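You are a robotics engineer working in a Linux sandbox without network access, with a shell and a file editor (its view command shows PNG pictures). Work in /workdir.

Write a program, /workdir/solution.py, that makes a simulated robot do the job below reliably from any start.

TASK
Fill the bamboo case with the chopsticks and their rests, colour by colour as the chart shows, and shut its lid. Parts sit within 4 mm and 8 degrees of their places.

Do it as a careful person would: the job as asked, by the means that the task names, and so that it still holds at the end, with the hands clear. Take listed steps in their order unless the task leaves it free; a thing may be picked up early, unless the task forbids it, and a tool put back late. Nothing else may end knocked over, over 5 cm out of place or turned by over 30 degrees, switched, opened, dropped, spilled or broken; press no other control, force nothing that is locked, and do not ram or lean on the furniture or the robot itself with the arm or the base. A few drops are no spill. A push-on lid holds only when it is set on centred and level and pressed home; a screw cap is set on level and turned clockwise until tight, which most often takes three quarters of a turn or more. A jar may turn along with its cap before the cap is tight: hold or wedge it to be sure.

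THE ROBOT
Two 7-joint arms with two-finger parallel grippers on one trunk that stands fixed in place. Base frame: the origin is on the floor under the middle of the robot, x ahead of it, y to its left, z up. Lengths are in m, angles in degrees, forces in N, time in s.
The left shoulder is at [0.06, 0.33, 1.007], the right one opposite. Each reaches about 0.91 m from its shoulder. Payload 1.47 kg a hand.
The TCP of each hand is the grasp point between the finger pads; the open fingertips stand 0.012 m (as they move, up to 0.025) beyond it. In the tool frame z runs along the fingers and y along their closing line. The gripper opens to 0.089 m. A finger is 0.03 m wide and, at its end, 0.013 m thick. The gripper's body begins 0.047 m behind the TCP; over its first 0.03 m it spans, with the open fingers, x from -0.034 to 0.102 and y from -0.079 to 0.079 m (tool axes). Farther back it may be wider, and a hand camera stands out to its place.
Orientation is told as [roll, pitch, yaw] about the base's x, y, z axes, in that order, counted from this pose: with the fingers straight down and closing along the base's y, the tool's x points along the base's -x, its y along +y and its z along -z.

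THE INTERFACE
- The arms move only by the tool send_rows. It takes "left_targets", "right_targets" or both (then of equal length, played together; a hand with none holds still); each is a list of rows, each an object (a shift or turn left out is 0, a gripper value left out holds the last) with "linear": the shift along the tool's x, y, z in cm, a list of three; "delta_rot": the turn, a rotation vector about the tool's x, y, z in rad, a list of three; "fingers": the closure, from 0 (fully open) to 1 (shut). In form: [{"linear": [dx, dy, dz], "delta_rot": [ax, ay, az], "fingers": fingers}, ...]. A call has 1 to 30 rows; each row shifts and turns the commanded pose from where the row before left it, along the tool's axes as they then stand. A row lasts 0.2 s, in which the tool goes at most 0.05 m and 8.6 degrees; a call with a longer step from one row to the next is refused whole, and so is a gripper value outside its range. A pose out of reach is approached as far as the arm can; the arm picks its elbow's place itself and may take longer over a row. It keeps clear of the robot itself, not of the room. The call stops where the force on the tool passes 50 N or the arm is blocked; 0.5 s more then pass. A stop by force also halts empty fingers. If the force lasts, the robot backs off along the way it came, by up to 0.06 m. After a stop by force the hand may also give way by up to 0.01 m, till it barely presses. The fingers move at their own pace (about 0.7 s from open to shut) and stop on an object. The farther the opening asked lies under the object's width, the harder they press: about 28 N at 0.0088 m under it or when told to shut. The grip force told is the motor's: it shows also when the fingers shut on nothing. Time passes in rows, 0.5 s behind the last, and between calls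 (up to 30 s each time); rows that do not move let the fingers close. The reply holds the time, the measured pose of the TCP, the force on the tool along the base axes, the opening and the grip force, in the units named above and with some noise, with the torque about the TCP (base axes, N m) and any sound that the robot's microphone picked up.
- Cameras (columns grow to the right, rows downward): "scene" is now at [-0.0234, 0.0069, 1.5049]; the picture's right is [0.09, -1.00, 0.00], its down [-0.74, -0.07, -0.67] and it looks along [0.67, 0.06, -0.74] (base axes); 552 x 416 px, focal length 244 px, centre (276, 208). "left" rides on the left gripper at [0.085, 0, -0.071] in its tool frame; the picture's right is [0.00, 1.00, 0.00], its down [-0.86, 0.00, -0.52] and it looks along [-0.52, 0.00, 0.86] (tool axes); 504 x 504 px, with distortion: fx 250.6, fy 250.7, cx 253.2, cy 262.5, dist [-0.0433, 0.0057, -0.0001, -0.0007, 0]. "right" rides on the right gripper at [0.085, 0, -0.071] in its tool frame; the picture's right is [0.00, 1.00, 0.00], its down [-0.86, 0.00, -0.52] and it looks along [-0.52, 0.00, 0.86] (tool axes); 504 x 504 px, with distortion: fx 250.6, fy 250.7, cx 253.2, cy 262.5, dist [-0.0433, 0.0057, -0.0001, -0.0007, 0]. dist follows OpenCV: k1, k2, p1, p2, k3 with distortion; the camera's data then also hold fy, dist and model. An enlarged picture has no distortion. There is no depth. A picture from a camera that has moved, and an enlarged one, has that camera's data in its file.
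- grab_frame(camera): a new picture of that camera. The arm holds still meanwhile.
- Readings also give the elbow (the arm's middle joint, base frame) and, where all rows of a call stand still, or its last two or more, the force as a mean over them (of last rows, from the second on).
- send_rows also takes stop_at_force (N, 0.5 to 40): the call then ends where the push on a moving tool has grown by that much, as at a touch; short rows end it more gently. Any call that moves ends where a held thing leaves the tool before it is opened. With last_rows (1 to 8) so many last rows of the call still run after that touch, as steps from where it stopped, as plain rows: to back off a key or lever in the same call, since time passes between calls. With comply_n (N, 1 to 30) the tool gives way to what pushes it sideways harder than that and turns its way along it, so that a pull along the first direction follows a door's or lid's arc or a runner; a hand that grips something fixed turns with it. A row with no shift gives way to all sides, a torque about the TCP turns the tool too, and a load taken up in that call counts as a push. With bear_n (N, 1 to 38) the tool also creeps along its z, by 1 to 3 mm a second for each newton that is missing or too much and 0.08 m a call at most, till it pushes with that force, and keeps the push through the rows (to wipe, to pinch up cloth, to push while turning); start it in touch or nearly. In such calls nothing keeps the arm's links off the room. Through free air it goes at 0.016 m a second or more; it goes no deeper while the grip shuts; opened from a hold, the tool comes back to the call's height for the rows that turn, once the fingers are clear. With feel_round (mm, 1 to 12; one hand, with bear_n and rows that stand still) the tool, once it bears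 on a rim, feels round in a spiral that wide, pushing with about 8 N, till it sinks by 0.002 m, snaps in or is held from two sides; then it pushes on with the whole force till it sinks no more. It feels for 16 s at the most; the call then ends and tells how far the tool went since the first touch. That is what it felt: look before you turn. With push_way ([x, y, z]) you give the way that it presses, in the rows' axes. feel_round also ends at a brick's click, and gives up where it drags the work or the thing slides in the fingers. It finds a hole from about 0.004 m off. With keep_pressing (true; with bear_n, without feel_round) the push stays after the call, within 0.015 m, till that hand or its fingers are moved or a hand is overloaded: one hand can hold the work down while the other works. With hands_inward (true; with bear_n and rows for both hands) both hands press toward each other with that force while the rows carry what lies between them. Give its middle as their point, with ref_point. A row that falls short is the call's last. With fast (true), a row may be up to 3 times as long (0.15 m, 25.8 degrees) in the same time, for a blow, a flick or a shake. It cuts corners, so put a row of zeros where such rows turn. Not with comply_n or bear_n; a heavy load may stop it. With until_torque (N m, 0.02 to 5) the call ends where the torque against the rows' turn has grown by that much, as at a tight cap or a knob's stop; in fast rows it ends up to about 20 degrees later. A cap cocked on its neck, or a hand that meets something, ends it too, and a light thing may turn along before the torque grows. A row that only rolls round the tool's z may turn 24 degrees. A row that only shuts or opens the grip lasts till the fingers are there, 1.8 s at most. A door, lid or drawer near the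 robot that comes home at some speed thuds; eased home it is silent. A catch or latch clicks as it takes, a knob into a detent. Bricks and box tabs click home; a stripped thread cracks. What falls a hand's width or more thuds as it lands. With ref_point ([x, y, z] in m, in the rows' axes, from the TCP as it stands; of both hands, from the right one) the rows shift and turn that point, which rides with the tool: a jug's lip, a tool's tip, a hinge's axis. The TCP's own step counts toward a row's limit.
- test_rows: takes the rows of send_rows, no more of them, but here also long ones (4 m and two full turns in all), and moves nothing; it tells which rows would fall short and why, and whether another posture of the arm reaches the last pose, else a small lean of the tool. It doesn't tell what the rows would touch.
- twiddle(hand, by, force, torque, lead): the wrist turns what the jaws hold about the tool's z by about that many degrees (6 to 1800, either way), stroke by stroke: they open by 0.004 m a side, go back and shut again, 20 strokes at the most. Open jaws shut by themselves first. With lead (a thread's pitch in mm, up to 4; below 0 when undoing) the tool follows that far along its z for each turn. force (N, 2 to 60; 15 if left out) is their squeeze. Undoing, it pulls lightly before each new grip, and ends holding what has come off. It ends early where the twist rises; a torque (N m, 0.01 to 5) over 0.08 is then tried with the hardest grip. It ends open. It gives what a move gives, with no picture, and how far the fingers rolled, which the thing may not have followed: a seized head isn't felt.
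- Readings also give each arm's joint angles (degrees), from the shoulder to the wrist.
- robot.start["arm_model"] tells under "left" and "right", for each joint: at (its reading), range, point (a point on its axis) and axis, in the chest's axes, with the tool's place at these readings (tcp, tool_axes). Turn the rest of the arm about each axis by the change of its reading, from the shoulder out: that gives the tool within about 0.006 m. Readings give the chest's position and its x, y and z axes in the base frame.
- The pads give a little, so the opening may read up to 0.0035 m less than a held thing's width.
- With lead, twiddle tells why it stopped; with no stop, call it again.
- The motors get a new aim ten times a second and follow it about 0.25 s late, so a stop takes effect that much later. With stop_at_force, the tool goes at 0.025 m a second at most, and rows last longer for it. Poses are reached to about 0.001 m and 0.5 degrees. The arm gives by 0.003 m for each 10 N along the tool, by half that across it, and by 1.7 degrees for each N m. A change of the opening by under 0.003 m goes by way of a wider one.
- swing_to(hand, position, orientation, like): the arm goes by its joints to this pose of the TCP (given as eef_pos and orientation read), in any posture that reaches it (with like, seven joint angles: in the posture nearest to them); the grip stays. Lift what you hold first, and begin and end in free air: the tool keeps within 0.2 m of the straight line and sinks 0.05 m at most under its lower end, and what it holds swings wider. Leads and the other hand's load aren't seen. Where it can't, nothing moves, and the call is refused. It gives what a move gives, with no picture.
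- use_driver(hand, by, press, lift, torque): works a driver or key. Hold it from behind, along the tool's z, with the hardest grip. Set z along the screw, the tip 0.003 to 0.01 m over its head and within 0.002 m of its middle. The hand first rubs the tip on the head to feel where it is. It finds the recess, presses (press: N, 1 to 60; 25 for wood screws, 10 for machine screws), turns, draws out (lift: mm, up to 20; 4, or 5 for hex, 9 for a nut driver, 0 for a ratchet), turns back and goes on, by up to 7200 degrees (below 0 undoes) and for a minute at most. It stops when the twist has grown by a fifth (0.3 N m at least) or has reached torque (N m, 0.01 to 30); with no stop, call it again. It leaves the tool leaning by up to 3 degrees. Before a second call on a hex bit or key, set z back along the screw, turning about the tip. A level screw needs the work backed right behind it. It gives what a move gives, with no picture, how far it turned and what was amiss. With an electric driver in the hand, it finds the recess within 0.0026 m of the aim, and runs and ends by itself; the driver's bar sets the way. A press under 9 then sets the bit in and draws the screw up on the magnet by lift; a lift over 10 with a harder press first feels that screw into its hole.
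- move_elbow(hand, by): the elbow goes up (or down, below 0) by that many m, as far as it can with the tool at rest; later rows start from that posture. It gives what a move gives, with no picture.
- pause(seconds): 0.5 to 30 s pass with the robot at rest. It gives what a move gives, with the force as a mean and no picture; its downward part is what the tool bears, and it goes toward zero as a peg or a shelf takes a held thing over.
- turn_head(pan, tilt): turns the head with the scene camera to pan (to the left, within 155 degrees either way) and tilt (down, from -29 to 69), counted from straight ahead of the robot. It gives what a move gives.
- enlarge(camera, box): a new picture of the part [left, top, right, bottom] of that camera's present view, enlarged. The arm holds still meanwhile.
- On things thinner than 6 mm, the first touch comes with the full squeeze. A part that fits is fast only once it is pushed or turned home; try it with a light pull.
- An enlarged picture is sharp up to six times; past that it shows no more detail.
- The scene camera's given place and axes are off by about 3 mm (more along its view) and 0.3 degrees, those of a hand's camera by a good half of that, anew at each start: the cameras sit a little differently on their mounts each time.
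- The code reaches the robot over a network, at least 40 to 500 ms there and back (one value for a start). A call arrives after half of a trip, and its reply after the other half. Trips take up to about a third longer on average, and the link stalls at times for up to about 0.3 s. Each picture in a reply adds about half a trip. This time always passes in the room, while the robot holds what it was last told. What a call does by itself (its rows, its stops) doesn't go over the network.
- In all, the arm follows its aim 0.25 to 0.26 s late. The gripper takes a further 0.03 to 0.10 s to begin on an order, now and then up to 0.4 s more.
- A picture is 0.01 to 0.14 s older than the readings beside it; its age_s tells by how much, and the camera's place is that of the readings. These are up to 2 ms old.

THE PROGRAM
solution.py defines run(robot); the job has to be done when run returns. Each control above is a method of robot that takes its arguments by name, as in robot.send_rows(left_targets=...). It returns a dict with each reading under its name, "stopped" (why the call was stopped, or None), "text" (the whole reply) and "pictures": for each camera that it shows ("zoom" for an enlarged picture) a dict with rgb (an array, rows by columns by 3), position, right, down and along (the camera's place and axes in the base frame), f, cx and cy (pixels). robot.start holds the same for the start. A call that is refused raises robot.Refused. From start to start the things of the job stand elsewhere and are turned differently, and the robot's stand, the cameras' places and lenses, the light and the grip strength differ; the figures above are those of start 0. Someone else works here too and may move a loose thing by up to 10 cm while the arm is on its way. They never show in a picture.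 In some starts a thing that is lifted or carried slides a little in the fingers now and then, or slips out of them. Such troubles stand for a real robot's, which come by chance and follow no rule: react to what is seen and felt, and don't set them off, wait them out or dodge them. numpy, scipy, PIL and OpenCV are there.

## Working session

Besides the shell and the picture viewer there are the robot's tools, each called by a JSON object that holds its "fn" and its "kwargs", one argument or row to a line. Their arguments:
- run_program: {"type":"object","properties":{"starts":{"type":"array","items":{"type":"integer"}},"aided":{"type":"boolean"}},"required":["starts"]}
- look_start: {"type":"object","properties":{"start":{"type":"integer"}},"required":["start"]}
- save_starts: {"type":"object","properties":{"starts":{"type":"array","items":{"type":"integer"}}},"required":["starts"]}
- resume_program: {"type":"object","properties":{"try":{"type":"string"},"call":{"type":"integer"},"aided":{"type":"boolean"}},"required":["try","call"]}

Start 0 reads:
clock: 0.0
left_eef_pos: [0.4401, 0.143, 1.0664]
left_orientation: [0.0, 0.0, 0.0]
left_contact_force: [0.1, -0.3, -0.3]
left_ft_torque: [-0.01, -0.01, -0.01]
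left_grip_width: 0.0887
left_finger_force: 0.0
left_joint angles: [46.5, -11.4, -18.2, 112.1, -3.6, 78.8, -150.7]
left_elbow: [0.0668, 0.348, 1.306]
right_eef_pos: [0.4111, -0.2127, 1.0316]
right_orientation: [0.0, -0.1, -0.1]
right_contact_force: [-1.0, -0.4, 0.1]
right_ft_torque: [0.0, 0.01, 0.0]
right_grip_width: 0.089
right_finger_force: 0.1
right_joint angles: [79.5, -34.8, -47.7, 125.9, -25.4, 80.2, -137.8]
right_elbow: [0.0746, -0.4746, 1.2696]
chest position: [0.0002, -0.0, 1.007]
chest axes: [[1.0, -0.0002, 0.0], [0.0002, 1.0, 0.0], [0.0, 0.0, 1.0]]
head pan, tilt: [5.0, 47.9]
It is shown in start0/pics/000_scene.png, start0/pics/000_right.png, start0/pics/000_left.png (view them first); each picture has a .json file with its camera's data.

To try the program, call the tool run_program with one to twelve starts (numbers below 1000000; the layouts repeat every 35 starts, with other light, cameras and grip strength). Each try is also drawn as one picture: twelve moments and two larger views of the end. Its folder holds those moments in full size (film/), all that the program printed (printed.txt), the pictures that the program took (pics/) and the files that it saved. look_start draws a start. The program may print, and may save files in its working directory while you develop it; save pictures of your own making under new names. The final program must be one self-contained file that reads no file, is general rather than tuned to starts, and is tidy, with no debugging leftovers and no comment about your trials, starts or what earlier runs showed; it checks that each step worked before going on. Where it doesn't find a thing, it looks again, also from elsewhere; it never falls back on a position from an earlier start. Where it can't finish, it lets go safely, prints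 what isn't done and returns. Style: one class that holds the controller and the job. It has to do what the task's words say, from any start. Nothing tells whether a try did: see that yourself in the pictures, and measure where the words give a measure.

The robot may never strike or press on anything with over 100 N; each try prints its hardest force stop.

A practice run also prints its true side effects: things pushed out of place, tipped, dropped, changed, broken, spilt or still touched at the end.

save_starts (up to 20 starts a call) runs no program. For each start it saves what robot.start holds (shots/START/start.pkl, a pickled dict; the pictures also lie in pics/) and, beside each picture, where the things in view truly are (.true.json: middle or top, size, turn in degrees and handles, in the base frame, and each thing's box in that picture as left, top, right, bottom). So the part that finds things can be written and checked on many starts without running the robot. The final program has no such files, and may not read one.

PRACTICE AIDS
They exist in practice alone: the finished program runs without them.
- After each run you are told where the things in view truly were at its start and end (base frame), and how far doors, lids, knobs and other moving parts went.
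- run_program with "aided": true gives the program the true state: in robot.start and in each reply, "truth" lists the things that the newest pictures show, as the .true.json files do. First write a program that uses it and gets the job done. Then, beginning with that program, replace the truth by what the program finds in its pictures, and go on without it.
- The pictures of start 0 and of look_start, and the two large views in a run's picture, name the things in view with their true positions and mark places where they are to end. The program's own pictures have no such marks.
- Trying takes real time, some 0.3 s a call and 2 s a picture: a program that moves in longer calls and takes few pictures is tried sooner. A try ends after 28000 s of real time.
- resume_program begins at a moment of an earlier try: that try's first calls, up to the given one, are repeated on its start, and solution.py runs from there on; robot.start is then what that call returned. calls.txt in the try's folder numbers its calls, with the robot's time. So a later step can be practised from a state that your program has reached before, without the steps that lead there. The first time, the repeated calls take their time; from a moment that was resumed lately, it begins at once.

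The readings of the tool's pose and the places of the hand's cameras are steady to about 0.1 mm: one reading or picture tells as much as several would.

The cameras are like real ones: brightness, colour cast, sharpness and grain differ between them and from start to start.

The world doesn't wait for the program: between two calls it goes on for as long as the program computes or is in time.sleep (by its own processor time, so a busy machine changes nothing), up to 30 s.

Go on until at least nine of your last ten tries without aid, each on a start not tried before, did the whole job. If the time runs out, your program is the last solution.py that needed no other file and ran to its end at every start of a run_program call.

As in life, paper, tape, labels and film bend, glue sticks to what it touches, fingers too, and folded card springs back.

```bash
cd /workdir; ls -laR . | head -50; for f in start0/pics/*.json; do echo $f; cat $f; echo; done; nproc; free -g; python3 -c "import cv2, scipy, numpy; print(cv2.__version__, scipy.__version__, numpy.__version__)"
```

```text
.:
total 16
drwxr-xr-x  4 agent agent 4096 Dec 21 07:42 .
drwxr-xr-x 22 root  root  4096 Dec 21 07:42 ..
drwxr-xr-x  2 agent agent 4096 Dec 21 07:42 pics
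drwxr-xr-x  3 agent agent 4096 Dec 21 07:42 start0

./pics:
total 8
drwxr-xr-x 2 agent agent 4096 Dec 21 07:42 .
drwxr-xr-x 4 agent agent 4096 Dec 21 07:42 ..

./start0:
total 12
drwxr-xr-x 3 agent agent 4096 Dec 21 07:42 .
drwxr-xr-x 4 agent agent 4096 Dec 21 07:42 ..
drwxr-xr-x 2 agent agent 4096 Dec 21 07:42 pics

./start0/pics:
total 988
drwxr-xr-x 2 agent agent   4096 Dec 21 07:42 .
drwxr-xr-x 3 agent agent   4096 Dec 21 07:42 ..
-rw-r--r-- 1 agent agent    271 Jan  1  1970 000_left.json
-rw-r--r-- 1 agent agent 334341 Jan  1  1970 000_left.png
-rw-r--r-- 1 agent agent    275 Jan  1  1970 000_right.json
-rw-r--r-- 1 agent agent 327510 Jan  1  1970 000_right.png
-rw-r--r-- 1 agent agent    199 Jan  1  1970 000_scene.json
-rw-r--r-- 1 agent agent 324463 Jan  1  1970 000_scene.png
start0/pics/000_left.json
{"position": [0.3556, 0.1431, 1.1371], "right": [0.0002, 1.0, 0.0003], "down": [0.856, -0.0003, 0.517], "along": [0.517, 0.0002, -0.856], "f": 250.6, "cx": 253.2, "cy": 262.5, "fy": 250.7, "dist": [-0.0433, 0.0057, -0.0001, -0.0007, 0], "model": "radial", "age_s": 0.022}
start0/pics/000_right.json
{"position": [0.3265, -0.2122, 1.102], "right": [0.0011, 1.0, -0.0006], "down": [0.8554, -0.0007, 0.518], "along": [0.518, -0.0011, -0.8554], "f": 250.6, "cx": 253.2, "cy": 262.5, "fy": 250.7, "dist": [-0.0433, 0.0057, -0.0001, -0.0007, 0], "model": "radial", "age_s": 0.031}
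start0/pics/000_scene.json
{"position": [-0.0234, 0.0069, 1.5049], "right": [0.0878, -0.9961, 0.0], "down": [-0.7393, -0.0651, -0.6702], "along": [0.6676, 0.0588, -0.7422], "f": 244.1, "cx": 276.0, "cy": 208.0, "age_s": 0.029}
2
               total        used        free      shared  buff/cache   available
Mem:               3           0           3           0           0           3
Swap:              0           0           0
4.12.0 1.16.1 2.3.5
```

View /workdir/start0/pics/000_scene.png

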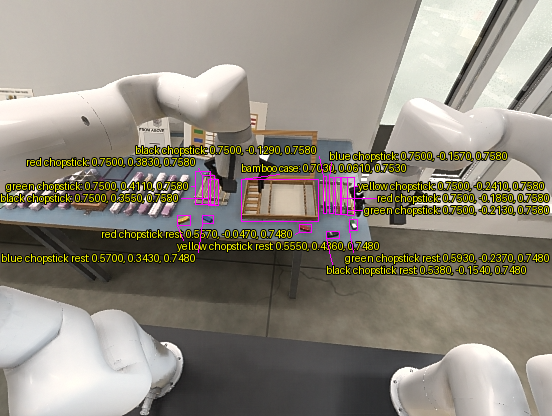

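View /workdir/start0/pics/000_right.png

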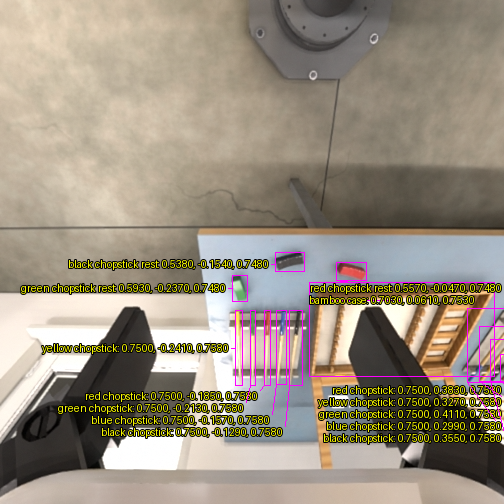

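View /workdir/start0/pics/000_left.png

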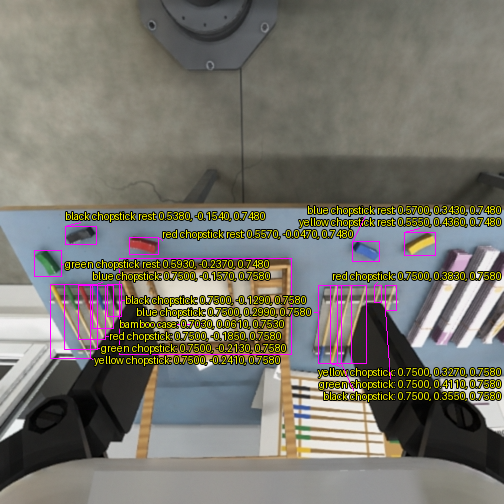

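{"fn": "save_starts", "kwargs": {
  "starts": [0,1,2,3,4,5,6,7,8,9,10,11,12,13,14,15,16,17,18,19]
}}

```text
shots/0: start.pkl, pics/000_scene.true.json, pics/000_right.true.json, pics/000_left.true.json
shots/1: start.pkl, pics/000_scene.true.json, pics/000_right.true.json, pics/000_left.true.json
shots/2: start.pkl, pics/000_scene.true.json, pics/000_right.true.json, pics/000_left.true.json
shots/3: start.pkl, pics/000_scene.true.json, pics/000_right.true.json, pics/000_left.true.json
shots/4: start.pkl, pics/000_scene.true.json, pics/000_right.true.json, pics/000_left.true.json
shots/5: start.pkl, pics/000_scene.true.json, pics/000_right.true.json, pics/000_left.true.json
shots/6: start.pkl, pics/000_scene.true.json, pics/000_right.true.json, pics/000_left.true.json
shots/7: start.pkl, pics/000_scene.true.json, pics/000_right.true.json, pics/000_left.true.json
shots/8: start.pkl, pics/000_scene.true.json, pics/000_right.true.json, pics/000_left.true.json
shots/9: start.pkl, pics/000_scene.true.json, pics/000_right.true.json, pics/000_left.true.json
shots/10: start.pkl, pics/000_scene.true.json, pics/000_right.true.json, pics/000_left.true.json
shots/11: start.pkl, pics/000_scene.true.json, pics/000_right.true.json, pics/000_left.true.json
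shots/12: start.pkl, pics/000_scene.true.json, pics/000_right.true.json, pics/000_left.true.json
shots/13: start.pkl, pics/000_scene.true.json, pics/000_right.true.json, pics/000_left.true.json
shots/14: start.pkl, pics/000_scene.true.json, pics/000_right.true.json, pics/000_left.true.json
shots/15: start.pkl, pics/000_scene.true.json, pics/000_right.true.json, pics/000_left.true.json
shots/16: start.pkl, pics/000_scene.true.json, pics/000_right.true.json, pics/000_left.true.json
shots/17: start.pkl, pics/000_scene.true.json, pics/000_right.true.json, pics/000_left.true.json
shots/18: start.pkl, pics/000_scene.true.json, pics/000_right.true.json, pics/000_left.true.json
shots/19: start.pkl, pics/000_scene.true.json, pics/000_right.true.json, pics/000_left.true.json
```

{"fn": "look_start", "kwargs": {
  "start": 1
}}

```text
clock: 0.0
left_eef_pos: [0.4409, 0.141, 1.0538]
left_orientation: [0.0, 0.0, 0.0]
left_contact_force: [0.4, -0.3, 0.4]
left_ft_torque: [0.01, -0.03, 0.01]
left_grip_width: 0.0884
left_finger_force: 0.1
left_joint angles: [45.5, -11.1, -17.3, 113.9, -3.3, 76.7, -150.7]
left_elbow: [0.0665, 0.3459, 1.3034]
right_eef_pos: [0.4027, -0.2279, 1.0402]
right_orientation: [0.0, 0.0, -0.1]
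right_contact_force: [-0.3, 0.1, -0.1]
right_ft_torque: [-0.02, -0.03, -0.03]
right_grip_width: 0.0889
right_finger_force: 0.1
right_joint angles: [77.1, -37.8, -45.6, 126.5, -26.2, 82.7, -138.2]
right_elbow: [0.0643, -0.4853, 1.2601]
chest position: [0.0, 0.0, 1.0069]
chest axes: [[1.0, -0.0002, 0.0], [0.0002, 1.0, 0.0], [0.0, 0.0, 1.0]]
head pan, tilt: [8.5, 51.2]
pictures: runs/002_start1/pics/000_scene.png, runs/002_start1/pics/000_right.png, runs/002_start1/pics/000_left.png
```

```bash
cd /workdir; ls shots/0 shots/0/pics; cat shots/0/pics/000_scene.true.json; echo; python3 -c "
import pickle
d=pickle.load(open('shots/0/start.pkl','rb'))
for k,v in d.items():
    if k!='pictures': print(k,':',v)
print({k:list(v.keys()) for k,v in d['pictures'].items()})
"
```

```text
shots/0:
pics
start.pkl

shots/0/pics:
000_left.json
000_left.png
000_left.true.json
000_right.json
000_right.png
000_right.true.json
000_scene.json
000_scene.png
000_scene.true.json
{"time_s": 0.0, "things": [{"name": "bamboo case", "centre": [0.703, 0.061, 0.753], "size": [0.306, 0.214, 0.027], "yaw": -87.0, "tilt": 0, "foot_top_z": [0.74, 0.767], "box": [241, 179, 318, 221]}, {"name": "red chopstick rest", "centre": [0.557, -0.047, 0.748], "size": [0.044, 0.016, 0.017], "yaw": -106.0, "tilt": 0, "foot_top_z": [0.74, 0.757], "box": [299, 224, 311, 232]}, {"name": "red chopstick", "centre": [0.75, 0.383, 0.758], "size": [0.225, 0.007, 0.007], "yaw": 0.0, "tilt": 0, "foot_top_z": [0.754, 0.761], "box": [202, 175, 214, 204]}, {"name": "red chopstick", "centre": [0.75, -0.185, 0.758], "size": [0.225, 0.007, 0.007], "yaw": 180.0, "tilt": 0, "foot_top_z": [0.754, 0.761], "box": [335, 177, 340, 214]}, {"name": "yellow chopstick rest", "centre": [0.555, 0.436, 0.748], "size": [0.044, 0.016, 0.017], "yaw":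 -54.0, "tilt": 0, "foot_top_z": [0.74, 0.757], "box": [177, 215, 190, 225]}, {"name": "yellow chopstick", "centre": [0.75, 0.327, 0.758], "size": [0.225, 0.007, 0.007], "yaw": 0.0, "tilt": 0, "foot_top_z": [0.754, 0.761]}, {"name": "yellow chopstick", "centre": [0.75, -0.241, 0.758], "size": [0.225, 0.007, 0.007], "yaw": 180.0, "tilt": 0, "foot_top_z": [0.754, 0.761], "box": [347, 177, 354, 215]}, {"name": "green chopstick rest", "centre": [0.593, -0.237, 0.748], "size": [0.044, 0.016, 0.017], "yaw": 13.0, "tilt": 0, "foot_top_z": [0.74, 0.757], "box": [349, 219, 357, 230]}, {"name": "green chopstick", "centre": [0.75, 0.411, 0.758], "size": [0.225, 0.007, 0.007], "yaw": 0.0, "tilt": 0, "foot_top_z": [0.754, 0.761], "box": [195, 171, 210, 204]}, {"name": "green chopstick", "centre": [0.75, -0.213, 0.758], "size": [0.225, 0.007, 0.007], "yaw": 180.0, "tilt": 0, "foot_top_z": [0.754, 0.761], "box": [341, 177, 347, 214]}, {"name": "blue chopstick rest", "centre": [0.57, 0.343, 0.748], "size": [0.044, 0.016, 0.017], "yaw": 65.0, "tilt": 0, "foot_top_z": [0.74, 0.757], "box": [202, 215, 213, 223]}, {"name": "blue chopstick", "centre": [0.75, 0.299, 0.758], "size": [0.225, 0.007, 0.007], "yaw": 0.0, "tilt": 0, "foot_top_z": [0.754, 0.761]}, {"name": "blue chopstick", "centre": [0.75, -0.157, 0.758], "size": [0.225, 0.007, 0.007], "yaw": 180.0, "tilt": 0, "foot_top_z": [0.754, 0.761], "box": [329, 177, 333, 213]}, {"name": "black chopstick rest", "centre": [0.538, -0.154, 0.748], "size": [0.044, 0.016, 0.017], "yaw": 107.0, "tilt": 0, "foot_top_z": [0.74, 0.757], "box": [326, 231, 339, 238]}, {"name": "black chopstick", "centre": [0.75, 0.355, 0.758], "size": [0.225, 0.007, 0.007], "yaw": 0.0, "tilt": 0, "foot_top_z": [0.754, 0.761], "box": [208, 179, 218, 205]}, {"name": "black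 chopstick", "centre": [0.75, -0.129, 0.758], "size": [0.225, 0.007, 0.007], "yaw": 180.0, "tilt": 0, "foot_top_z": [0.754, 0.761], "box": [323, 176, 326, 213]}]}
stopped : None
text : clock: 0.0
left_eef_pos: [0.4401, 0.143, 1.0664]
left_orientation: [0.0, 0.0, 0.0]
left_contact_force: [0.1, -0.3, -0.3]
left_ft_torque: [-0.01, -0.01, -0.01]
left_grip_width: 0.0887
left_finger_force: 0.0
left_joint angles: [46.5, -11.4, -18.2, 112.1, -3.6, 78.8, -150.7]
left_elbow: [0.0668, 0.348, 1.306]
right_eef_pos: [0.4111, -0.2127, 1.0316]
right_orientation: [0.0, -0.1, -0.1]
right_contact_force: [-1.0, -0.4, 0.1]
right_ft_torque: [0.0, 0.01, 0.0]
right_grip_width: 0.089
right_finger_force: 0.1
right_joint angles: [79.5, -34.8, -47.7, 125.9, -25.4, 80.2, -137.8]
right_elbow: [0.0746, -0.4746, 1.2696]
chest position: [0.0002, -0.0, 1.007]
chest axes: [[1.0, -0.0002, 0.0], [0.0002, 1.0, 0.0], [0.0, 0.0, 1.0]]
head pan, tilt: [5.0, 47.9]
clock : 0.0
left_eef_pos : [0.4401, 0.143, 1.0664]
left_orientation : [0.0, 0.0, 0.0]
left_contact_force : [0.1, -0.3, -0.3]
left_ft_torque : [-0.01, -0.01, -0.01]
left_grip_width : 0.0887
left_finger_force : 0.0
left_joint angles : [46.5, -11.4, -18.2, 112.1, -3.6, 78.8, -150.7]
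left_elbow : [0.0668, 0.348, 1.306]
right_eef_pos : [0.4111, -0.2127, 1.0316]
right_orientation : [0.0, -0.1, -0.1]
right_contact_force : [-1.0, -0.4, 0.1]
right_ft_torque : [0.0, 0.01, 0.0]
right_grip_width : 0.089
right_finger_force : 0.1
right_joint angles : [79.5, -34.8, -47.7, 125.9, -25.4, 80.2, -137.8]
right_elbow : [0.0746, -0.4746, 1.2696]
chest position : [0.0002, -0.0, 1.007]
chest axes : [[1.0, -0.0002, 0.0], [0.0002, 1.0, 0.0], [0.0, 0.0, 1.0]]
head pan, tilt : [5.0, 47.9]
arm_model : {'left': {'at': [46.52, -11.43, -18.22, 112.1, -3.62, 78.79, -150.66], 'range': [[-175.0, 175.0], [-116.0, 118.0], [-175.0, 175.0], [-3.0, 181.0], [-175.0, 175.0], [-95.0, 178.0], [-175.0, 175.0]], 'point': [[0.06, 0.33, 0.0], [0.06, 0.33, 0.0], [0.0201, 0.3721, 0.2872], [0.0656, 0.3479, 0.2971], [0.374, 0.1802, 0.3063], [0.374, 0.1802, 0.3063], [0.4402, 0.143, 0.2093]], 'axis': [[0.0, 0.0, -1.0], [0.7256, 0.6881, 0.0], [0.1363, -0.1437, -0.9802], [0.4784, 0.876, -0.0619], [-0.8551, 0.4807, 0.1945], [0.49, 0.8717, 0.0], [0.0001, 0.0, 1.0]], 'slides': [False, False, False, False, False, False, False], 'tcp': [0.4402, 0.143, 0.0595], 'tool_axes': [[-1.0, 0.0001, 0.0001], [0.0001, 1.0, 0.0], [-0.0001, 0.0, -1.0]]}, 'right': {'at': [79.5, -34.8, -47.67, 125.93, -25.41, 80.15, -137.85], 'range': [[-175.0, 175.0], [-116.0, 118.0], [-175.0, 175.0], [-3.0, 181.0], [-175.0, 175.0], [-95.0, 178.0], [-175.0, 175.0]], 'point': [[0.06, -0.33, 0.0], [0.06, -0.33, 0.0], [0.0295, -0.4944, 0.2406], [0.073, -0.4729, 0.2608], [0.3545, -0.2634, 0.2714], [0.3545, -0.2634, 0.2714], [0.411, -0.2125, 0.1744]], 'axis': [[0.0, 0.0, 1.0], [-0.9832, 0.1823, 0.0], [-0.104, -0.5611, 0.8212], [-0.5515, 0.7196, 0.4219], [0.7313, 0.6604, -0.1706], [-0.6704, 0.742, -0.0011], [0.001, -0.0006, -1.0]], 'slides': [False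, False, False, False, False, False, False], 'tcp': [0.4112, -0.2125, 0.0246], 'tool_axes': [[-1.0, 0.0009, -0.001], [0.0009, 1.0, -0.0006], [0.001, -0.0006, -1.0]]}}
{'scene': ['position', 'right', 'down', 'along', 'f', 'cx', 'cy', 'age_s', 'rgb'], 'right': ['position', 'right', 'down', 'along', 'f', 'cx', 'cy', 'fy', 'dist', 'model', 'age_s', 'rgb'], 'left': ['position', 'right', 'down', 'along', 'f', 'cx', 'cy', 'fy', 'dist', 'model', 'age_s', 'rgb']}
```

View /workdir/runs/002_start1/pics/000_scene.png

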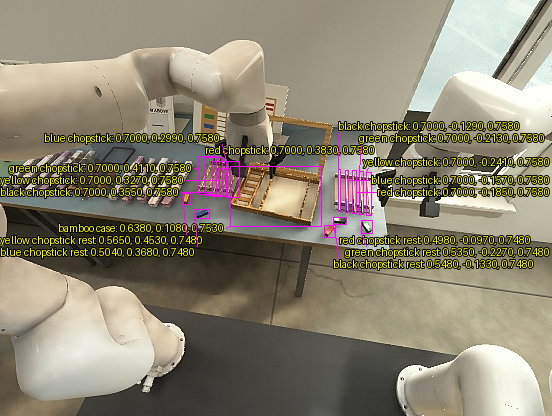

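{"fn": "save_starts", "kwargs": {
  "starts": [20,21,22,23,24,25,26,27,28,29,30,31,32,33,34]
}}

```text
shots/20: start.pkl, pics/000_scene.true.json, pics/000_right.true.json, pics/000_left.true.json
shots/21: start.pkl, pics/000_scene.true.json, pics/000_right.true.json, pics/000_left.true.json
shots/22: start.pkl, pics/000_scene.true.json, pics/000_right.true.json, pics/000_left.true.json
shots/23: start.pkl, pics/000_scene.true.json, pics/000_right.true.json, pics/000_left.true.json
shots/24: start.pkl, pics/000_scene.true.json, pics/000_right.true.json, pics/000_left.true.json
shots/25: start.pkl, pics/000_scene.true.json, pics/000_right.true.json, pics/000_left.true.json
shots/26: start.pkl, pics/000_scene.true.json, pics/000_right.true.json, pics/000_left.true.json
shots/27: start.pkl, pics/000_scene.true.json, pics/000_right.true.json, pics/000_left.true.json
shots/28: start.pkl, pics/000_scene.true.json, pics/000_right.true.json, pics/000_left.true.json
shots/29: start.pkl, pics/000_scene.true.json, pics/000_right.true.json, pics/000_left.true.json
shots/30: start.pkl, pics/000_scene.true.json, pics/000_right.true.json, pics/000_left.true.json
shots/31: start.pkl, pics/000_scene.true.json, pics/000_right.true.json, pics/000_left.true.json
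shots/32: start.pkl, pics/000_scene.true.json, pics/000_right.true.json, pics/000_left.true.json
shots/33: start.pkl, pics/000_scene.true.json, pics/000_right.true.json, pics/000_left.true.json
shots/34: start.pkl, pics/000_scene.true.json, pics/000_right.true.json, pics/000_left.true.json
```

```bash
cd /workdir; cat > tab.py <<'E'
import json,pickle,sys
for s in range(35):
    T={}
    for c in ['scene','left','right']:
        for t in json.load(open(f'shots/{s}/pics/000_{c}.true.json'))['things']:
            T[(t['name'],tuple(t['centre']))]=t
    d=pickle.load(open(f'shots/{s}/start.pkl','rb'))
    print(s,'L',d['left_eef_pos'],'R',d['right_eef_pos'],d['head pan, tilt'], 'n',len(T))
    for (n,c),t in T.items():
        if 'case' in n: print('   ',n,c,t['size'],t['yaw'],t['foot_top_z'], {k:v for k,v in t.items() if k not in('name','centre','size','yaw','tilt','foot_top_z','box')})
    print('    sticks',' '.join(f"{n.split()[0][:3]}({c[0]:.3f},{c[1]:.3f},{t['yaw']:.0f})" for (n,c),t in sorted(T.items(),key=lambda x:x[0][1][1]) if n.endswith('chopstick')))
    print('    rests',' '.join(f"{n.split()[0][:3]}({c[0]:.3f},{c[1]:.3f},{t['yaw']:.0f})" for (n,c),t in sorted(T.items(),key=lambda x:x[0][1][1]) if n.endswith('rest')))
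    o=[n for (n,c) in T if 'chop' not in n and 'case' not in n]
    if o: print('    other',o)
E
python3 tab.py
```

```text
0 L [0.4401, 0.143, 1.0664] R [0.4111, -0.2127, 1.0316] [5.0, 47.9] n 16
    bamboo case (0.703, 0.061, 0.753) [0.306, 0.214, 0.027] -87.0 [0.74, 0.767] {}
    sticks yel(0.750,-0.241,180) gre(0.750,-0.213,180) red(0.750,-0.185,180) blu(0.750,-0.157,180) bla(0.750,-0.129,180) blu(0.750,0.299,0) yel(0.750,0.327,0) bla(0.750,0.355,0) red(0.750,0.383,0) gre(0.750,0.411,0)
    rests gre(0.593,-0.237,13) bla(0.538,-0.154,107) red(0.557,-0.047,-106) blu(0.570,0.343,65) yel(0.555,0.436,-54)
1 L [0.4409, 0.141, 1.0538] R [0.4027, -0.2279, 1.0402] [8.5, 51.2] n 16
    bamboo case (0.638, 0.108, 0.753) [0.306, 0.214, 0.027] -97.0 [0.74, 0.767] {}
    sticks yel(0.700,-0.241,180) gre(0.700,-0.213,180) red(0.700,-0.185,180) blu(0.700,-0.157,180) bla(0.700,-0.129,180) blu(0.700,0.299,0) yel(0.700,0.327,0) bla(0.700,0.355,0) red(0.700,0.383,0) gre(0.700,0.411,0)
    rests gre(0.535,-0.227,25) bla(0.548,-0.133,-88) red(0.498,-0.097,-32) blu(0.504,0.368,-52) yel(0.565,0.453,9)
2 L [0.3847, 0.0735, 1.0686] R [0.4419, -0.3007, 1.0058] [4.4, 50.2] n 16
    bamboo case (0.651, 0.053, 0.753) [0.306, 0.214, 0.027] -100.0 [0.74, 0.767] {}
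    sticks yel(0.700,-0.291,180) gre(0.700,-0.263,180) red(0.700,-0.235,180) blu(0.700,-0.207,180) bla(0.700,-0.179,180) blu(0.700,0.249,0) yel(0.700,0.277,0) bla(0.700,0.305,0) red(0.700,0.333,0) gre(0.700,0.361,0)
    rests gre(0.491,-0.303,-175) bla(0.498,-0.253,7) red(0.482,-0.158,-19) blu(0.509,0.273,65) yel(0.500,0.355,156)
3 L [0.4516, 0.1012, 1.0228] R [0.4079, -0.2188, 1.0423] [13.7, 51.4] n 16
    bamboo case (0.595, 0.133, 0.753) [0.306, 0.214, 0.027] -90.0 [0.74, 0.767] {}
    sticks yel(0.700,-0.191,180) gre(0.700,-0.163,180) red(0.700,-0.135,180) blu(0.700,-0.107,180) bla(0.700,-0.079,180) blu(0.700,0.349,0) yel(0.700,0.377,0) bla(0.700,0.405,0) red(0.700,0.433,0) gre(0.700,0.461,0)
    rests gre(0.494,-0.173,37) bla(0.558,-0.129,-81) red(0.504,-0.101,-62) blu(0.490,0.345,36) yel(0.529,0.499,-113)
4 L [0.4292, 0.1731, 1.0458] R [0.4114, -0.2119, 1.0323] [13.8, 51.0] n 16
    bamboo case (0.617, 0.17, 0.753) [0.306, 0.214, 0.027] -92.0 [0.74, 0.767] {}
    sticks yel(0.700,-0.191,180) gre(0.700,-0.163,180) red(0.700,-0.135,180) blu(0.700,-0.107,180) bla(0.700,-0.079,180) blu(0.700,0.349,0) yel(0.700,0.377,0) bla(0.700,0.405,0) red(0.700,0.433,0) gre(0.700,0.461,0)
    rests bla(0.539,-0.165,-35) gre(0.469,-0.162,39) red(0.472,-0.054,27) blu(0.472,0.365,-89) yel(0.512,0.496,75)
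5 L [0.3959, 0.2397, 1.0501] R [0.4304, -0.1702, 1.029] [15.8, 49.8] n 16
    bamboo case (0.66, 0.266, 0.753) [0.306, 0.214, 0.027] -9.0 [0.74, 0.767] {}
    sticks yel(0.700,-0.091,180) gre(0.700,-0.063,180) red(0.700,-0.035,180) blu(0.700,-0.007,180) bla(0.700,0.021,180) blu(0.700,0.449,0) yel(0.700,0.477,0) bla(0.700,0.505,0) red(0.700,0.533,0) gre(0.700,0.561,0)
    rests gre(0.549,0.013,-126) bla(0.501,0.019,-76) red(0.525,0.097,129) blu(0.525,0.447,26) yel(0.536,0.604,-136)
6 L [0.4481, 0.1162, 0.9816] R [0.3845, -0.2574, 1.0577] [6.4, 48.5] n 16
    bamboo case (0.707, 0.041, 0.753) [0.306, 0.214, 0.027] -91.0 [0.74, 0.767] {}
    sticks yel(0.750,-0.291,180) gre(0.750,-0.263,180) red(0.750,-0.235,180) blu(0.750,-0.207,180) bla(0.750,-0.179,180) blu(0.750,0.249,0) yel(0.750,0.277,0) bla(0.750,0.305,0) red(0.750,0.333,0) gre(0.750,0.361,0)
    rests gre(0.544,-0.282,29) bla(0.582,-0.215,-16) red(0.556,-0.147,-179) blu(0.528,0.188,-95) yel(0.543,0.381,124)
7 L [0.3699, 0.1288, 1.0826] R [0.3984, -0.2354, 1.0416] [9.1, 51.6] n 16
    bamboo case (0.605, 0.085, 0.753) [0.306, 0.214, 0.027] -90.0 [0.74, 0.767] {}
    sticks yel(0.700,-0.241,180) gre(0.700,-0.213,180) red(0.700,-0.185,180) blu(0.700,-0.157,180) bla(0.700,-0.129,180) blu(0.700,0.299,0) yel(0.700,0.327,0) bla(0.700,0.355,0) red(0.700,0.383,0) gre(0.700,0.411,0)
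    rests gre(0.504,-0.245,-12) bla(0.511,-0.188,-6) red(0.502,-0.136,65) blu(0.524,0.330,122) yel(0.511,0.424,-96)
8 L [0.4624, 0.6531, 1.067] R [0.4207, -0.193, 1.0317] [7.4, 42.7] n 16
    bamboo case (0.72, 0.149, 0.753) [0.306, 0.214, 0.027] -19.0 [0.74, 0.767] {}
    sticks yel(0.750,-0.191,180) gre(0.750,-0.163,180) red(0.750,-0.135,180) blu(0.750,-0.107,180) bla(0.750,-0.079,180) blu(0.750,0.349,0) yel(0.750,0.377,0) bla(0.750,0.405,0) red(0.750,0.433,0) gre(0.750,0.461,0)
    rests gre(0.601,-0.188,55) bla(0.533,-0.167,162) red(0.595,-0.116,127) blu(0.569,0.359,-100) yel(0.596,0.509,-34)
9 L [0.4714, 0.2566, 0.9901] R [0.4501, -0.1081, 1.0345] [22.4, 55.3] n 16
    bamboo case (0.597, 0.258, 0.753) [0.306, 0.214, 0.027] -95.0 [0.74, 0.767] {}
    sticks yel(0.650,-0.091,180) gre(0.650,-0.063,180) red(0.650,-0.035,180) blu(0.650,-0.007,180) bla(0.650,0.021,180) blu(0.650,0.449,0) yel(0.650,0.477,0) bla(0.650,0.505,0) red(0.650,0.533,0) gre(0.650,0.561,0)
    rests gre(0.427,-0.099,17) bla(0.483,-0.052,28) red(0.503,0.044,90) yel(0.499,0.481,-87) blu(0.429,0.552,94)
10 L [0.457, 0.0739, 1.0324] R [0.4357, -0.309, 1.0278] [2.2, 50.9] n 16
    bamboo case (0.639, 0.069, 0.753) [0.306, 0.214, 0.027] -92.0 [0.74, 0.767] {}
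    sticks yel(0.700,-0.241,180) gre(0.700,-0.213,180) red(0.700,-0.185,180) blu(0.700,-0.157,180) bla(0.700,-0.129,180) blu(0.700,0.299,0) yel(0.700,0.327,0) bla(0.700,0.355,0) red(0.700,0.383,0) gre(0.700,0.411,0)
    rests gre(0.538,-0.259,22) bla(0.523,-0.198,12) red(0.485,-0.041,86) blu(0.544,0.288,71) yel(0.499,0.379,-26)
11 L [0.3904, 0.0294, 1.0731] R [0.4267, -0.3211, 1.0373] [5.4, 50.8] n 16
    bamboo case (0.585, 0.037, 0.753) [0.306, 0.214, 0.027] -75.0 [0.74, 0.767] {}
    sticks yel(0.650,-0.291,180) gre(0.650,-0.263,180) red(0.650,-0.235,180) blu(0.650,-0.207,180) bla(0.650,-0.179,180) blu(0.650,0.249,0) yel(0.650,0.277,0) bla(0.650,0.305,0) red(0.650,0.333,0) gre(0.650,0.361,0)
    rests gre(0.478,-0.319,-9) bla(0.462,-0.241,-98) red(0.489,-0.170,25) blu(0.466,0.292,-167) yel(0.451,0.404,35)
12 L [0.4392, 0.1459, 0.9891] R [0.4713, -0.1891, 0.98] [13.7, 51.4] n 16
    bamboo case (0.598, 0.167, 0.753) [0.306, 0.214, 0.027] -86.0 [0.74, 0.767] {}
    sticks yel(0.700,-0.191,180) gre(0.700,-0.163,180) red(0.700,-0.135,180) blu(0.700,-0.107,180) bla(0.700,-0.079,180) blu(0.700,0.349,0) yel(0.700,0.377,0) bla(0.700,0.405,0) red(0.700,0.433,0) gre(0.700,0.461,0)
    rests gre(0.496,-0.203,0) bla(0.500,-0.122,-162) red(0.551,-0.062,115) blu(0.506,0.403,6) yel(0.499,0.472,97)
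13 L [0.4556, 0.0809, 1.0293] R [0.4282, -0.3573, 1.0035] [2.6, 52.7] n 16
    bamboo case (0.59, 0.062, 0.753) [0.306, 0.214, 0.027] -86.0 [0.74, 0.767] {}
    sticks yel(0.650,-0.291,180) gre(0.650,-0.263,180) red(0.650,-0.235,180) blu(0.650,-0.207,180) bla(0.650,-0.179,180) blu(0.650,0.249,0) yel(0.650,0.277,0) bla(0.650,0.305,0) red(0.650,0.333,0) gre(0.650,0.361,0)
    rests gre(0.474,-0.314,131) bla(0.487,-0.208,137) red(0.436,-0.176,88) blu(0.425,0.255,-154) yel(0.498,0.318,-116)
14 L [0.3887, 0.251, 1.0781] R [0.4398, -0.1443, 1.0177] [22.6, 55.6] n 16
    bamboo case (0.532, 0.247, 0.753) [0.306, 0.214, 0.027] -90.0 [0.74, 0.767] {}
    sticks yel(0.600,-0.091,180) gre(0.600,-0.063,180) red(0.600,-0.035,180) blu(0.600,-0.007,180) bla(0.600,0.021,180) blu(0.600,0.449,0) yel(0.600,0.477,0) bla(0.600,0.505,0) red(0.600,0.533,0) gre(0.600,0.561,0)
    rests gre(0.366,-0.119,-4) bla(0.415,-0.052,112) red(0.423,0.021,-31) blu(0.395,0.452,-119) yel(0.398,0.517,-89)
15 L [0.4388, 0.1469, 1.036] R [0.4501, -0.2292, 1.0837] [13.7, 52.1] n 16
    bamboo case (0.596, 0.157, 0.753) [0.306, 0.214, 0.027] -89.0 [0.74, 0.767] {}
    sticks yel(0.650,-0.141,180) gre(0.650,-0.113,180) red(0.650,-0.085,180) blu(0.650,-0.057,180) bla(0.650,-0.029,180) blu(0.650,0.399,0) yel(0.650,0.427,0) bla(0.650,0.455,0) red(0.650,0.483,0) gre(0.650,0.511,0)
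    rests gre(0.450,-0.138,44) bla(0.423,-0.057,14) red(0.486,-0.038,-176) blu(0.444,0.385,147) yel(0.462,0.522,-161)
16 L [0.4448, 0.1279, 1.0099] R [0.5503, -0.3534, 0.998] [6.4, 54.0] n 16
    bamboo case (0.556, 0.088, 0.753) [0.306, 0.214, 0.027] -68.0 [0.74, 0.767] {}
    sticks yel(0.600,-0.241,-180) gre(0.600,-0.213,-180) red(0.600,-0.185,-180) blu(0.600,-0.157,-180) bla(0.600,-0.129,-180) blu(0.600,0.299,0) yel(0.600,0.327,0) bla(0.600,0.355,0) red(0.600,0.383,0) gre(0.600,0.411,0)
    rests gre(0.416,-0.251,87) red(0.439,-0.169,127) bla(0.378,-0.158,-88) blu(0.444,0.318,93) yel(0.419,0.458,-154)
17 L [0.4325, 0.1645, 1.0178] R [0.4382, -0.1499, 1.0568] [20.4, 55.1] n 16
    bamboo case (0.588, 0.199, 0.753) [0.306, 0.214, 0.027] -99.0 [0.74, 0.767] {}
    sticks yel(0.650,-0.141,180) gre(0.650,-0.113,180) red(0.650,-0.085,180) blu(0.650,-0.057,180) bla(0.650,-0.029,180) blu(0.650,0.399,0) yel(0.650,0.427,0) bla(0.650,0.455,0) red(0.650,0.483,0) gre(0.650,0.511,0)
    rests gre(0.448,-0.144,162) red(0.482,-0.013,119) bla(0.427,0.034,78) blu(0.474,0.455,-102) yel(0.498,0.542,88)
18 L [0.4848, 0.0998, 0.9978] R [0.4321, -0.3774, 1.0235] [11.2, 55.6] n 16
    bamboo case (0.522, 0.051, 0.753) [0.306, 0.214, 0.027] -92.0 [0.74, 0.767] {}
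    sticks yel(0.650,-0.291,-180) gre(0.650,-0.263,-180) red(0.650,-0.235,-180) blu(0.650,-0.207,-180) bla(0.650,-0.179,-180) blu(0.650,0.249,0) yel(0.650,0.277,0) bla(0.650,0.305,0) red(0.650,0.333,0) gre(0.650,0.361,0)
    rests gre(0.469,-0.297,115) bla(0.433,-0.206,-135) red(0.511,-0.193,89) blu(0.490,0.302,-102) yel(0.437,0.418,-107)
19 L [0.4129, 0.2087, 1.0587] R [0.4491, -0.112, 1.018] [19.3, 54.1] n 16
    bamboo case (0.545, 0.247, 0.753) [0.306, 0.214, 0.027] -171.0 [0.74, 0.767] {}
    sticks yel(0.600,-0.091,180) gre(0.600,-0.063,180) red(0.600,-0.035,180) blu(0.600,-0.007,180) bla(0.600,0.021,180) blu(0.600,0.449,0) yel(0.600,0.477,0) bla(0.600,0.505,0) red(0.600,0.533,0) gre(0.600,0.561,0)
    rests gre(0.415,-0.106,-161) bla(0.407,-0.040,-12) red(0.397,0.007,-30) blu(0.424,0.507,-127) yel(0.428,0.598,-91)
20 L [0.4425, 0.1358, 1.0194] R [0.4004, -0.232, 1.0656] [7.1, 53.4] n 16
    bamboo case (0.552, 0.069, 0.753) [0.306, 0.214, 0.027] -88.0 [0.74, 0.767] {}
    sticks yel(0.600,-0.241,180) gre(0.600,-0.213,180) red(0.600,-0.185,180) blu(0.600,-0.157,180) bla(0.600,-0.129,180) blu(0.600,0.299,0) yel(0.600,0.327,0) bla(0.600,0.355,0) red(0.600,0.383,0) gre(0.600,0.411,0)
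    rests bla(0.451,-0.200,-72) gre(0.401,-0.187,82) red(0.398,-0.112,33) blu(0.387,0.186,6) yel(0.415,0.437,-41)
21 L [0.4421, 0.1369, 1.0278] R [0.4091, -0.3023, 1.0232] [9.7, 51.7] n 16
    bamboo case (0.624, 0.093, 0.753) [0.306, 0.214, 0.027] -81.0 [0.74, 0.767] {}
    sticks yel(0.700,-0.241,180) gre(0.700,-0.213,180) red(0.700,-0.185,180) blu(0.700,-0.157,180) bla(0.700,-0.129,180) blu(0.700,0.299,0) yel(0.700,0.327,0) bla(0.700,0.355,0) red(0.700,0.383,0) gre(0.700,0.411,0)
    rests bla(0.468,-0.191,101) gre(0.536,-0.181,-11) red(0.527,-0.111,17) blu(0.503,0.365,-37) yel(0.565,0.469,-14)
22 L [0.4241, 0.1851, 1.0562] R [0.4246, -0.1847, 1.0182] [16.0, 51.9] n 16
    bamboo case (0.6, 0.244, 0.753) [0.306, 0.214, 0.027] -80.0 [0.74, 0.767] {}
    sticks yel(0.650,-0.091,180) gre(0.650,-0.063,180) red(0.650,-0.035,180) blu(0.650,-0.007,180) bla(0.650,0.021,180) blu(0.650,0.449,0) yel(0.650,0.477,0) bla(0.650,0.505,0) red(0.650,0.533,0) gre(0.650,0.561,0)
    rests gre(0.485,-0.120,99) bla(0.456,-0.056,-157) red(0.474,0.021,46) yel(0.501,0.458,121) blu(0.440,0.493,137)
23 L [0.4247, 0.1835, 1.0689] R [0.4516, -0.2868, 1.026] [12.0, 51.7] n 16
    bamboo case (0.574, 0.158, 0.753) [0.306, 0.214, 0.027] -88.0 [0.74, 0.767] {}
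    sticks yel(0.650,-0.191,180) gre(0.650,-0.163,180) red(0.650,-0.135,180) blu(0.650,-0.107,180) bla(0.650,-0.079,180) blu(0.650,0.349,0) yel(0.650,0.377,0) bla(0.650,0.405,0) red(0.650,0.433,0) gre(0.650,0.461,0)
    rests gre(0.480,-0.217,1) bla(0.471,-0.145,-21) red(0.450,-0.025,8) blu(0.468,0.353,-47) yel(0.462,0.425,-91)
24 L [0.4329, 0.1637, 1.0409] R [0.5481, -0.1738, 0.9797] [18.8, 51.7] n 16
    bamboo case (0.609, 0.189, 0.753) [0.306, 0.214, 0.027] -92.0 [0.74, 0.767] {}
    sticks yel(0.650,-0.141,180) gre(0.650,-0.113,180) red(0.650,-0.085,180) blu(0.650,-0.057,180) bla(0.650,-0.029,180) blu(0.650,0.399,0) yel(0.650,0.427,0) bla(0.650,0.455,0) red(0.650,0.483,0) gre(0.650,0.511,0)
    rests gre(0.490,-0.117,60) bla(0.443,-0.052,3) red(0.428,0.126,-127) blu(0.497,0.407,34) yel(0.537,0.564,-11)
25 L [0.424, 0.1857, 1.0118] R [0.4124, -0.2104, 1.0606] [9.7, 50.7] n 16
    bamboo case (0.638, 0.213, 0.753) [0.306, 0.214, 0.027] -96.0 [0.74, 0.767] {}
    sticks yel(0.700,-0.141,180) gre(0.700,-0.113,180) red(0.700,-0.085,180) blu(0.700,-0.057,180) bla(0.700,-0.029,180) blu(0.700,0.399,0) yel(0.700,0.427,0) bla(0.700,0.455,0) red(0.700,0.483,0) gre(0.700,0.511,0)
    rests gre(0.507,-0.125,-87) red(0.533,-0.048,-93) bla(0.474,0.057,-113) blu(0.480,0.319,135) yel(0.504,0.474,-7)
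26 L [0.4467, 0.1212, 1.0259] R [0.3915, -0.2468, 1.0609] [11.6, 53.7] n 16
    bamboo case (0.67, 0.05, 0.753) [0.306, 0.214, 0.027] -13.0 [0.74, 0.767] {}
    sticks yel(0.700,-0.241,180) gre(0.700,-0.213,180) red(0.700,-0.185,180) blu(0.700,-0.157,180) bla(0.700,-0.129,180) blu(0.700,0.299,0) yel(0.700,0.327,0) bla(0.700,0.355,0) red(0.700,0.383,0) gre(0.700,0.411,0)
    rests bla(0.504,-0.228,12) gre(0.459,-0.158,-103) red(0.514,-0.139,126) blu(0.537,0.234,-126) yel(0.540,0.409,159)
27 L [0.4467, 0.1207, 0.9982] R [0.4359, -0.2739, 0.9901] [8.3, 50.5] n 16
    bamboo case (0.655, 0.165, 0.753) [0.306, 0.214, 0.027] -84.0 [0.74, 0.767] {}
    sticks yel(0.700,-0.191,180) gre(0.700,-0.163,180) red(0.700,-0.135,180) blu(0.700,-0.107,180) bla(0.700,-0.079,180) blu(0.700,0.349,0) yel(0.700,0.377,0) bla(0.700,0.405,0) red(0.700,0.433,0) gre(0.700,0.461,0)
    rests gre(0.491,-0.135,19) bla(0.557,-0.115,108) red(0.538,-0.030,-12) blu(0.472,0.295,169) yel(0.539,0.445,-169)
28 L [0.4363, 0.1539, 1.0407] R [0.4066, -0.2209, 1.0427] [15.8, 54.5] n 16
    bamboo case (0.498, 0.152, 0.753) [0.306, 0.214, 0.027] -92.0 [0.74, 0.767] {}
    sticks yel(0.600,-0.191,180) gre(0.600,-0.163,180) red(0.600,-0.135,180) blu(0.600,-0.107,180) bla(0.600,-0.079,180) blu(0.600,0.349,0) yel(0.600,0.377,0) bla(0.600,0.405,0) red(0.600,0.433,0) gre(0.600,0.461,0)
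    rests gre(0.392,-0.174,-105) bla(0.444,-0.152,52) red(0.427,-0.060,-162) blu(0.432,0.360,87) yel(0.404,0.509,168)
29 L [0.436, 0.1555, 1.0242] R [0.431, -0.1689, 1.0735] [12.6, 52.2] n 16
    bamboo case (0.61, 0.187, 0.753) [0.306, 0.214, 0.027] -91.0 [0.74, 0.767] {}
    sticks yel(0.650,-0.141,180) gre(0.650,-0.113,180) red(0.650,-0.085,180) blu(0.650,-0.057,180) bla(0.650,-0.029,180) blu(0.650,0.399,0) yel(0.650,0.427,0) bla(0.650,0.455,0) red(0.650,0.483,0) gre(0.650,0.511,0)
    rests gre(0.503,-0.144,-106) bla(0.442,-0.082,-67) red(0.472,-0.019,17) blu(0.475,0.423,67) yel(0.579,0.564,-157)
30 L [0.4457, 0.1245, 1.0266] R [0.444, -0.2493, 1.0642] [9.2, 53.6] n 16
    bamboo case (0.514, 0.048, 0.753) [0.306, 0.214, 0.027] -92.0 [0.74, 0.767] {}
    sticks yel(0.600,-0.241,180) gre(0.600,-0.213,180) red(0.600,-0.185,180) blu(0.600,-0.157,180) bla(0.600,-0.129,180) blu(0.600,0.299,0) yel(0.600,0.327,0) bla(0.600,0.355,0) red(0.600,0.383,0) gre(0.600,0.411,0)
    rests bla(0.399,-0.208,-67) gre(0.444,-0.194,-101) red(0.371,0.027,77) blu(0.451,0.260,135) yel(0.435,0.421,-123)
31 L [0.4262, 0.1802, 1.0089] R [0.5621, -0.3025, 1.0014] [12.1, 55.9] n 16
    bamboo case (0.57, 0.153, 0.753) [0.306, 0.214, 0.027] -96.0 [0.74, 0.767] {}
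    sticks yel(0.650,-0.191,-180) gre(0.650,-0.163,-180) red(0.650,-0.135,-180) blu(0.650,-0.107,-180) bla(0.650,-0.079,-180) blu(0.650,0.349,0) yel(0.650,0.377,0) bla(0.650,0.405,0) red(0.650,0.433,0) gre(0.650,0.461,0)
    rests gre(0.434,-0.190,46) bla(0.513,-0.102,-94) red(0.445,-0.099,-110) blu(0.489,0.404,-56) yel(0.501,0.503,72)
32 L [0.4304, 0.1702, 1.0331] R [0.4395, -0.1454, 1.0328] [16.9, 55.1] n 16
    bamboo case (0.551, 0.169, 0.753) [0.306, 0.214, 0.027] -91.0 [0.74, 0.767] {}
    sticks yel(0.600,-0.141,180) gre(0.600,-0.113,180) red(0.600,-0.085,180) blu(0.600,-0.057,180) bla(0.600,-0.029,180) blu(0.600,0.399,0) yel(0.600,0.427,0) bla(0.600,0.455,0) red(0.600,0.483,0) gre(0.600,0.511,0)
    rests gre(0.365,-0.090,113) bla(0.438,-0.054,-178) red(0.388,0.037,48) blu(0.419,0.445,29) yel(0.435,0.534,110)
33 L [0.4426, 0.1351, 0.9823] R [0.396, -0.2393, 1.0559] [14.3, 51.0] n 16
    bamboo case (0.627, 0.139, 0.753) [0.306, 0.214, 0.027] -83.0 [0.74, 0.767] {}
    sticks yel(0.700,-0.191,180) gre(0.700,-0.163,180) red(0.700,-0.135,180) blu(0.700,-0.107,180) bla(0.700,-0.079,180) blu(0.700,0.349,0) yel(0.700,0.377,0) bla(0.700,0.405,0) red(0.700,0.433,0) gre(0.700,0.461,0)
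    rests gre(0.548,-0.182,-79) bla(0.536,-0.116,26) red(0.537,-0.055,-8) blu(0.531,0.382,-32) yel(0.520,0.467,121)
34 L [0.4337, 0.1616, 1.0697] R [0.4309, -0.1689, 0.995] [10.1, 50.7] n 16
    bamboo case (0.683, 0.223, 0.753) [0.306, 0.214, 0.027] -6.0 [0.74, 0.767] {}
    sticks yel(0.700,-0.141,180) gre(0.700,-0.113,180) red(0.700,-0.085,180) blu(0.700,-0.057,180) bla(0.700,-0.029,180) blu(0.700,0.399,0) yel(0.700,0.427,0) bla(0.700,0.455,0) red(0.700,0.483,0) gre(0.700,0.511,0)
    rests bla(0.480,-0.121,-10) gre(0.549,-0.101,170) red(0.538,0.047,155) blu(0.499,0.403,113) yel(0.519,0.470,-12)
```

```bash
cd /workdir; cat > mont.py <<'E'
import pickle,cv2,numpy as np,sys
ims=[]
for s in [0,5,8,19,26,16]:
    d=pickle.load(open(f'shots/{s}/start.pkl','rb'))
    im=d['pictures']['scene']['rgb'][70:270,130:430]
    im=cv2.resize(im,None,fx=2.5,fy=2.5,interpolation=cv2.INTER_CUBIC)
    cv2.putText(im,str(s),(5,25),0,1,(255,0,0),2)
    ims.append(im)
M=np.vstack([np.hstack(ims[i:i+2]) for i in (0,2,4)])
cv2.imwrite('m.png',M[:,:,::-1])
E
python3 mont.py
```

```text
(no output)
```

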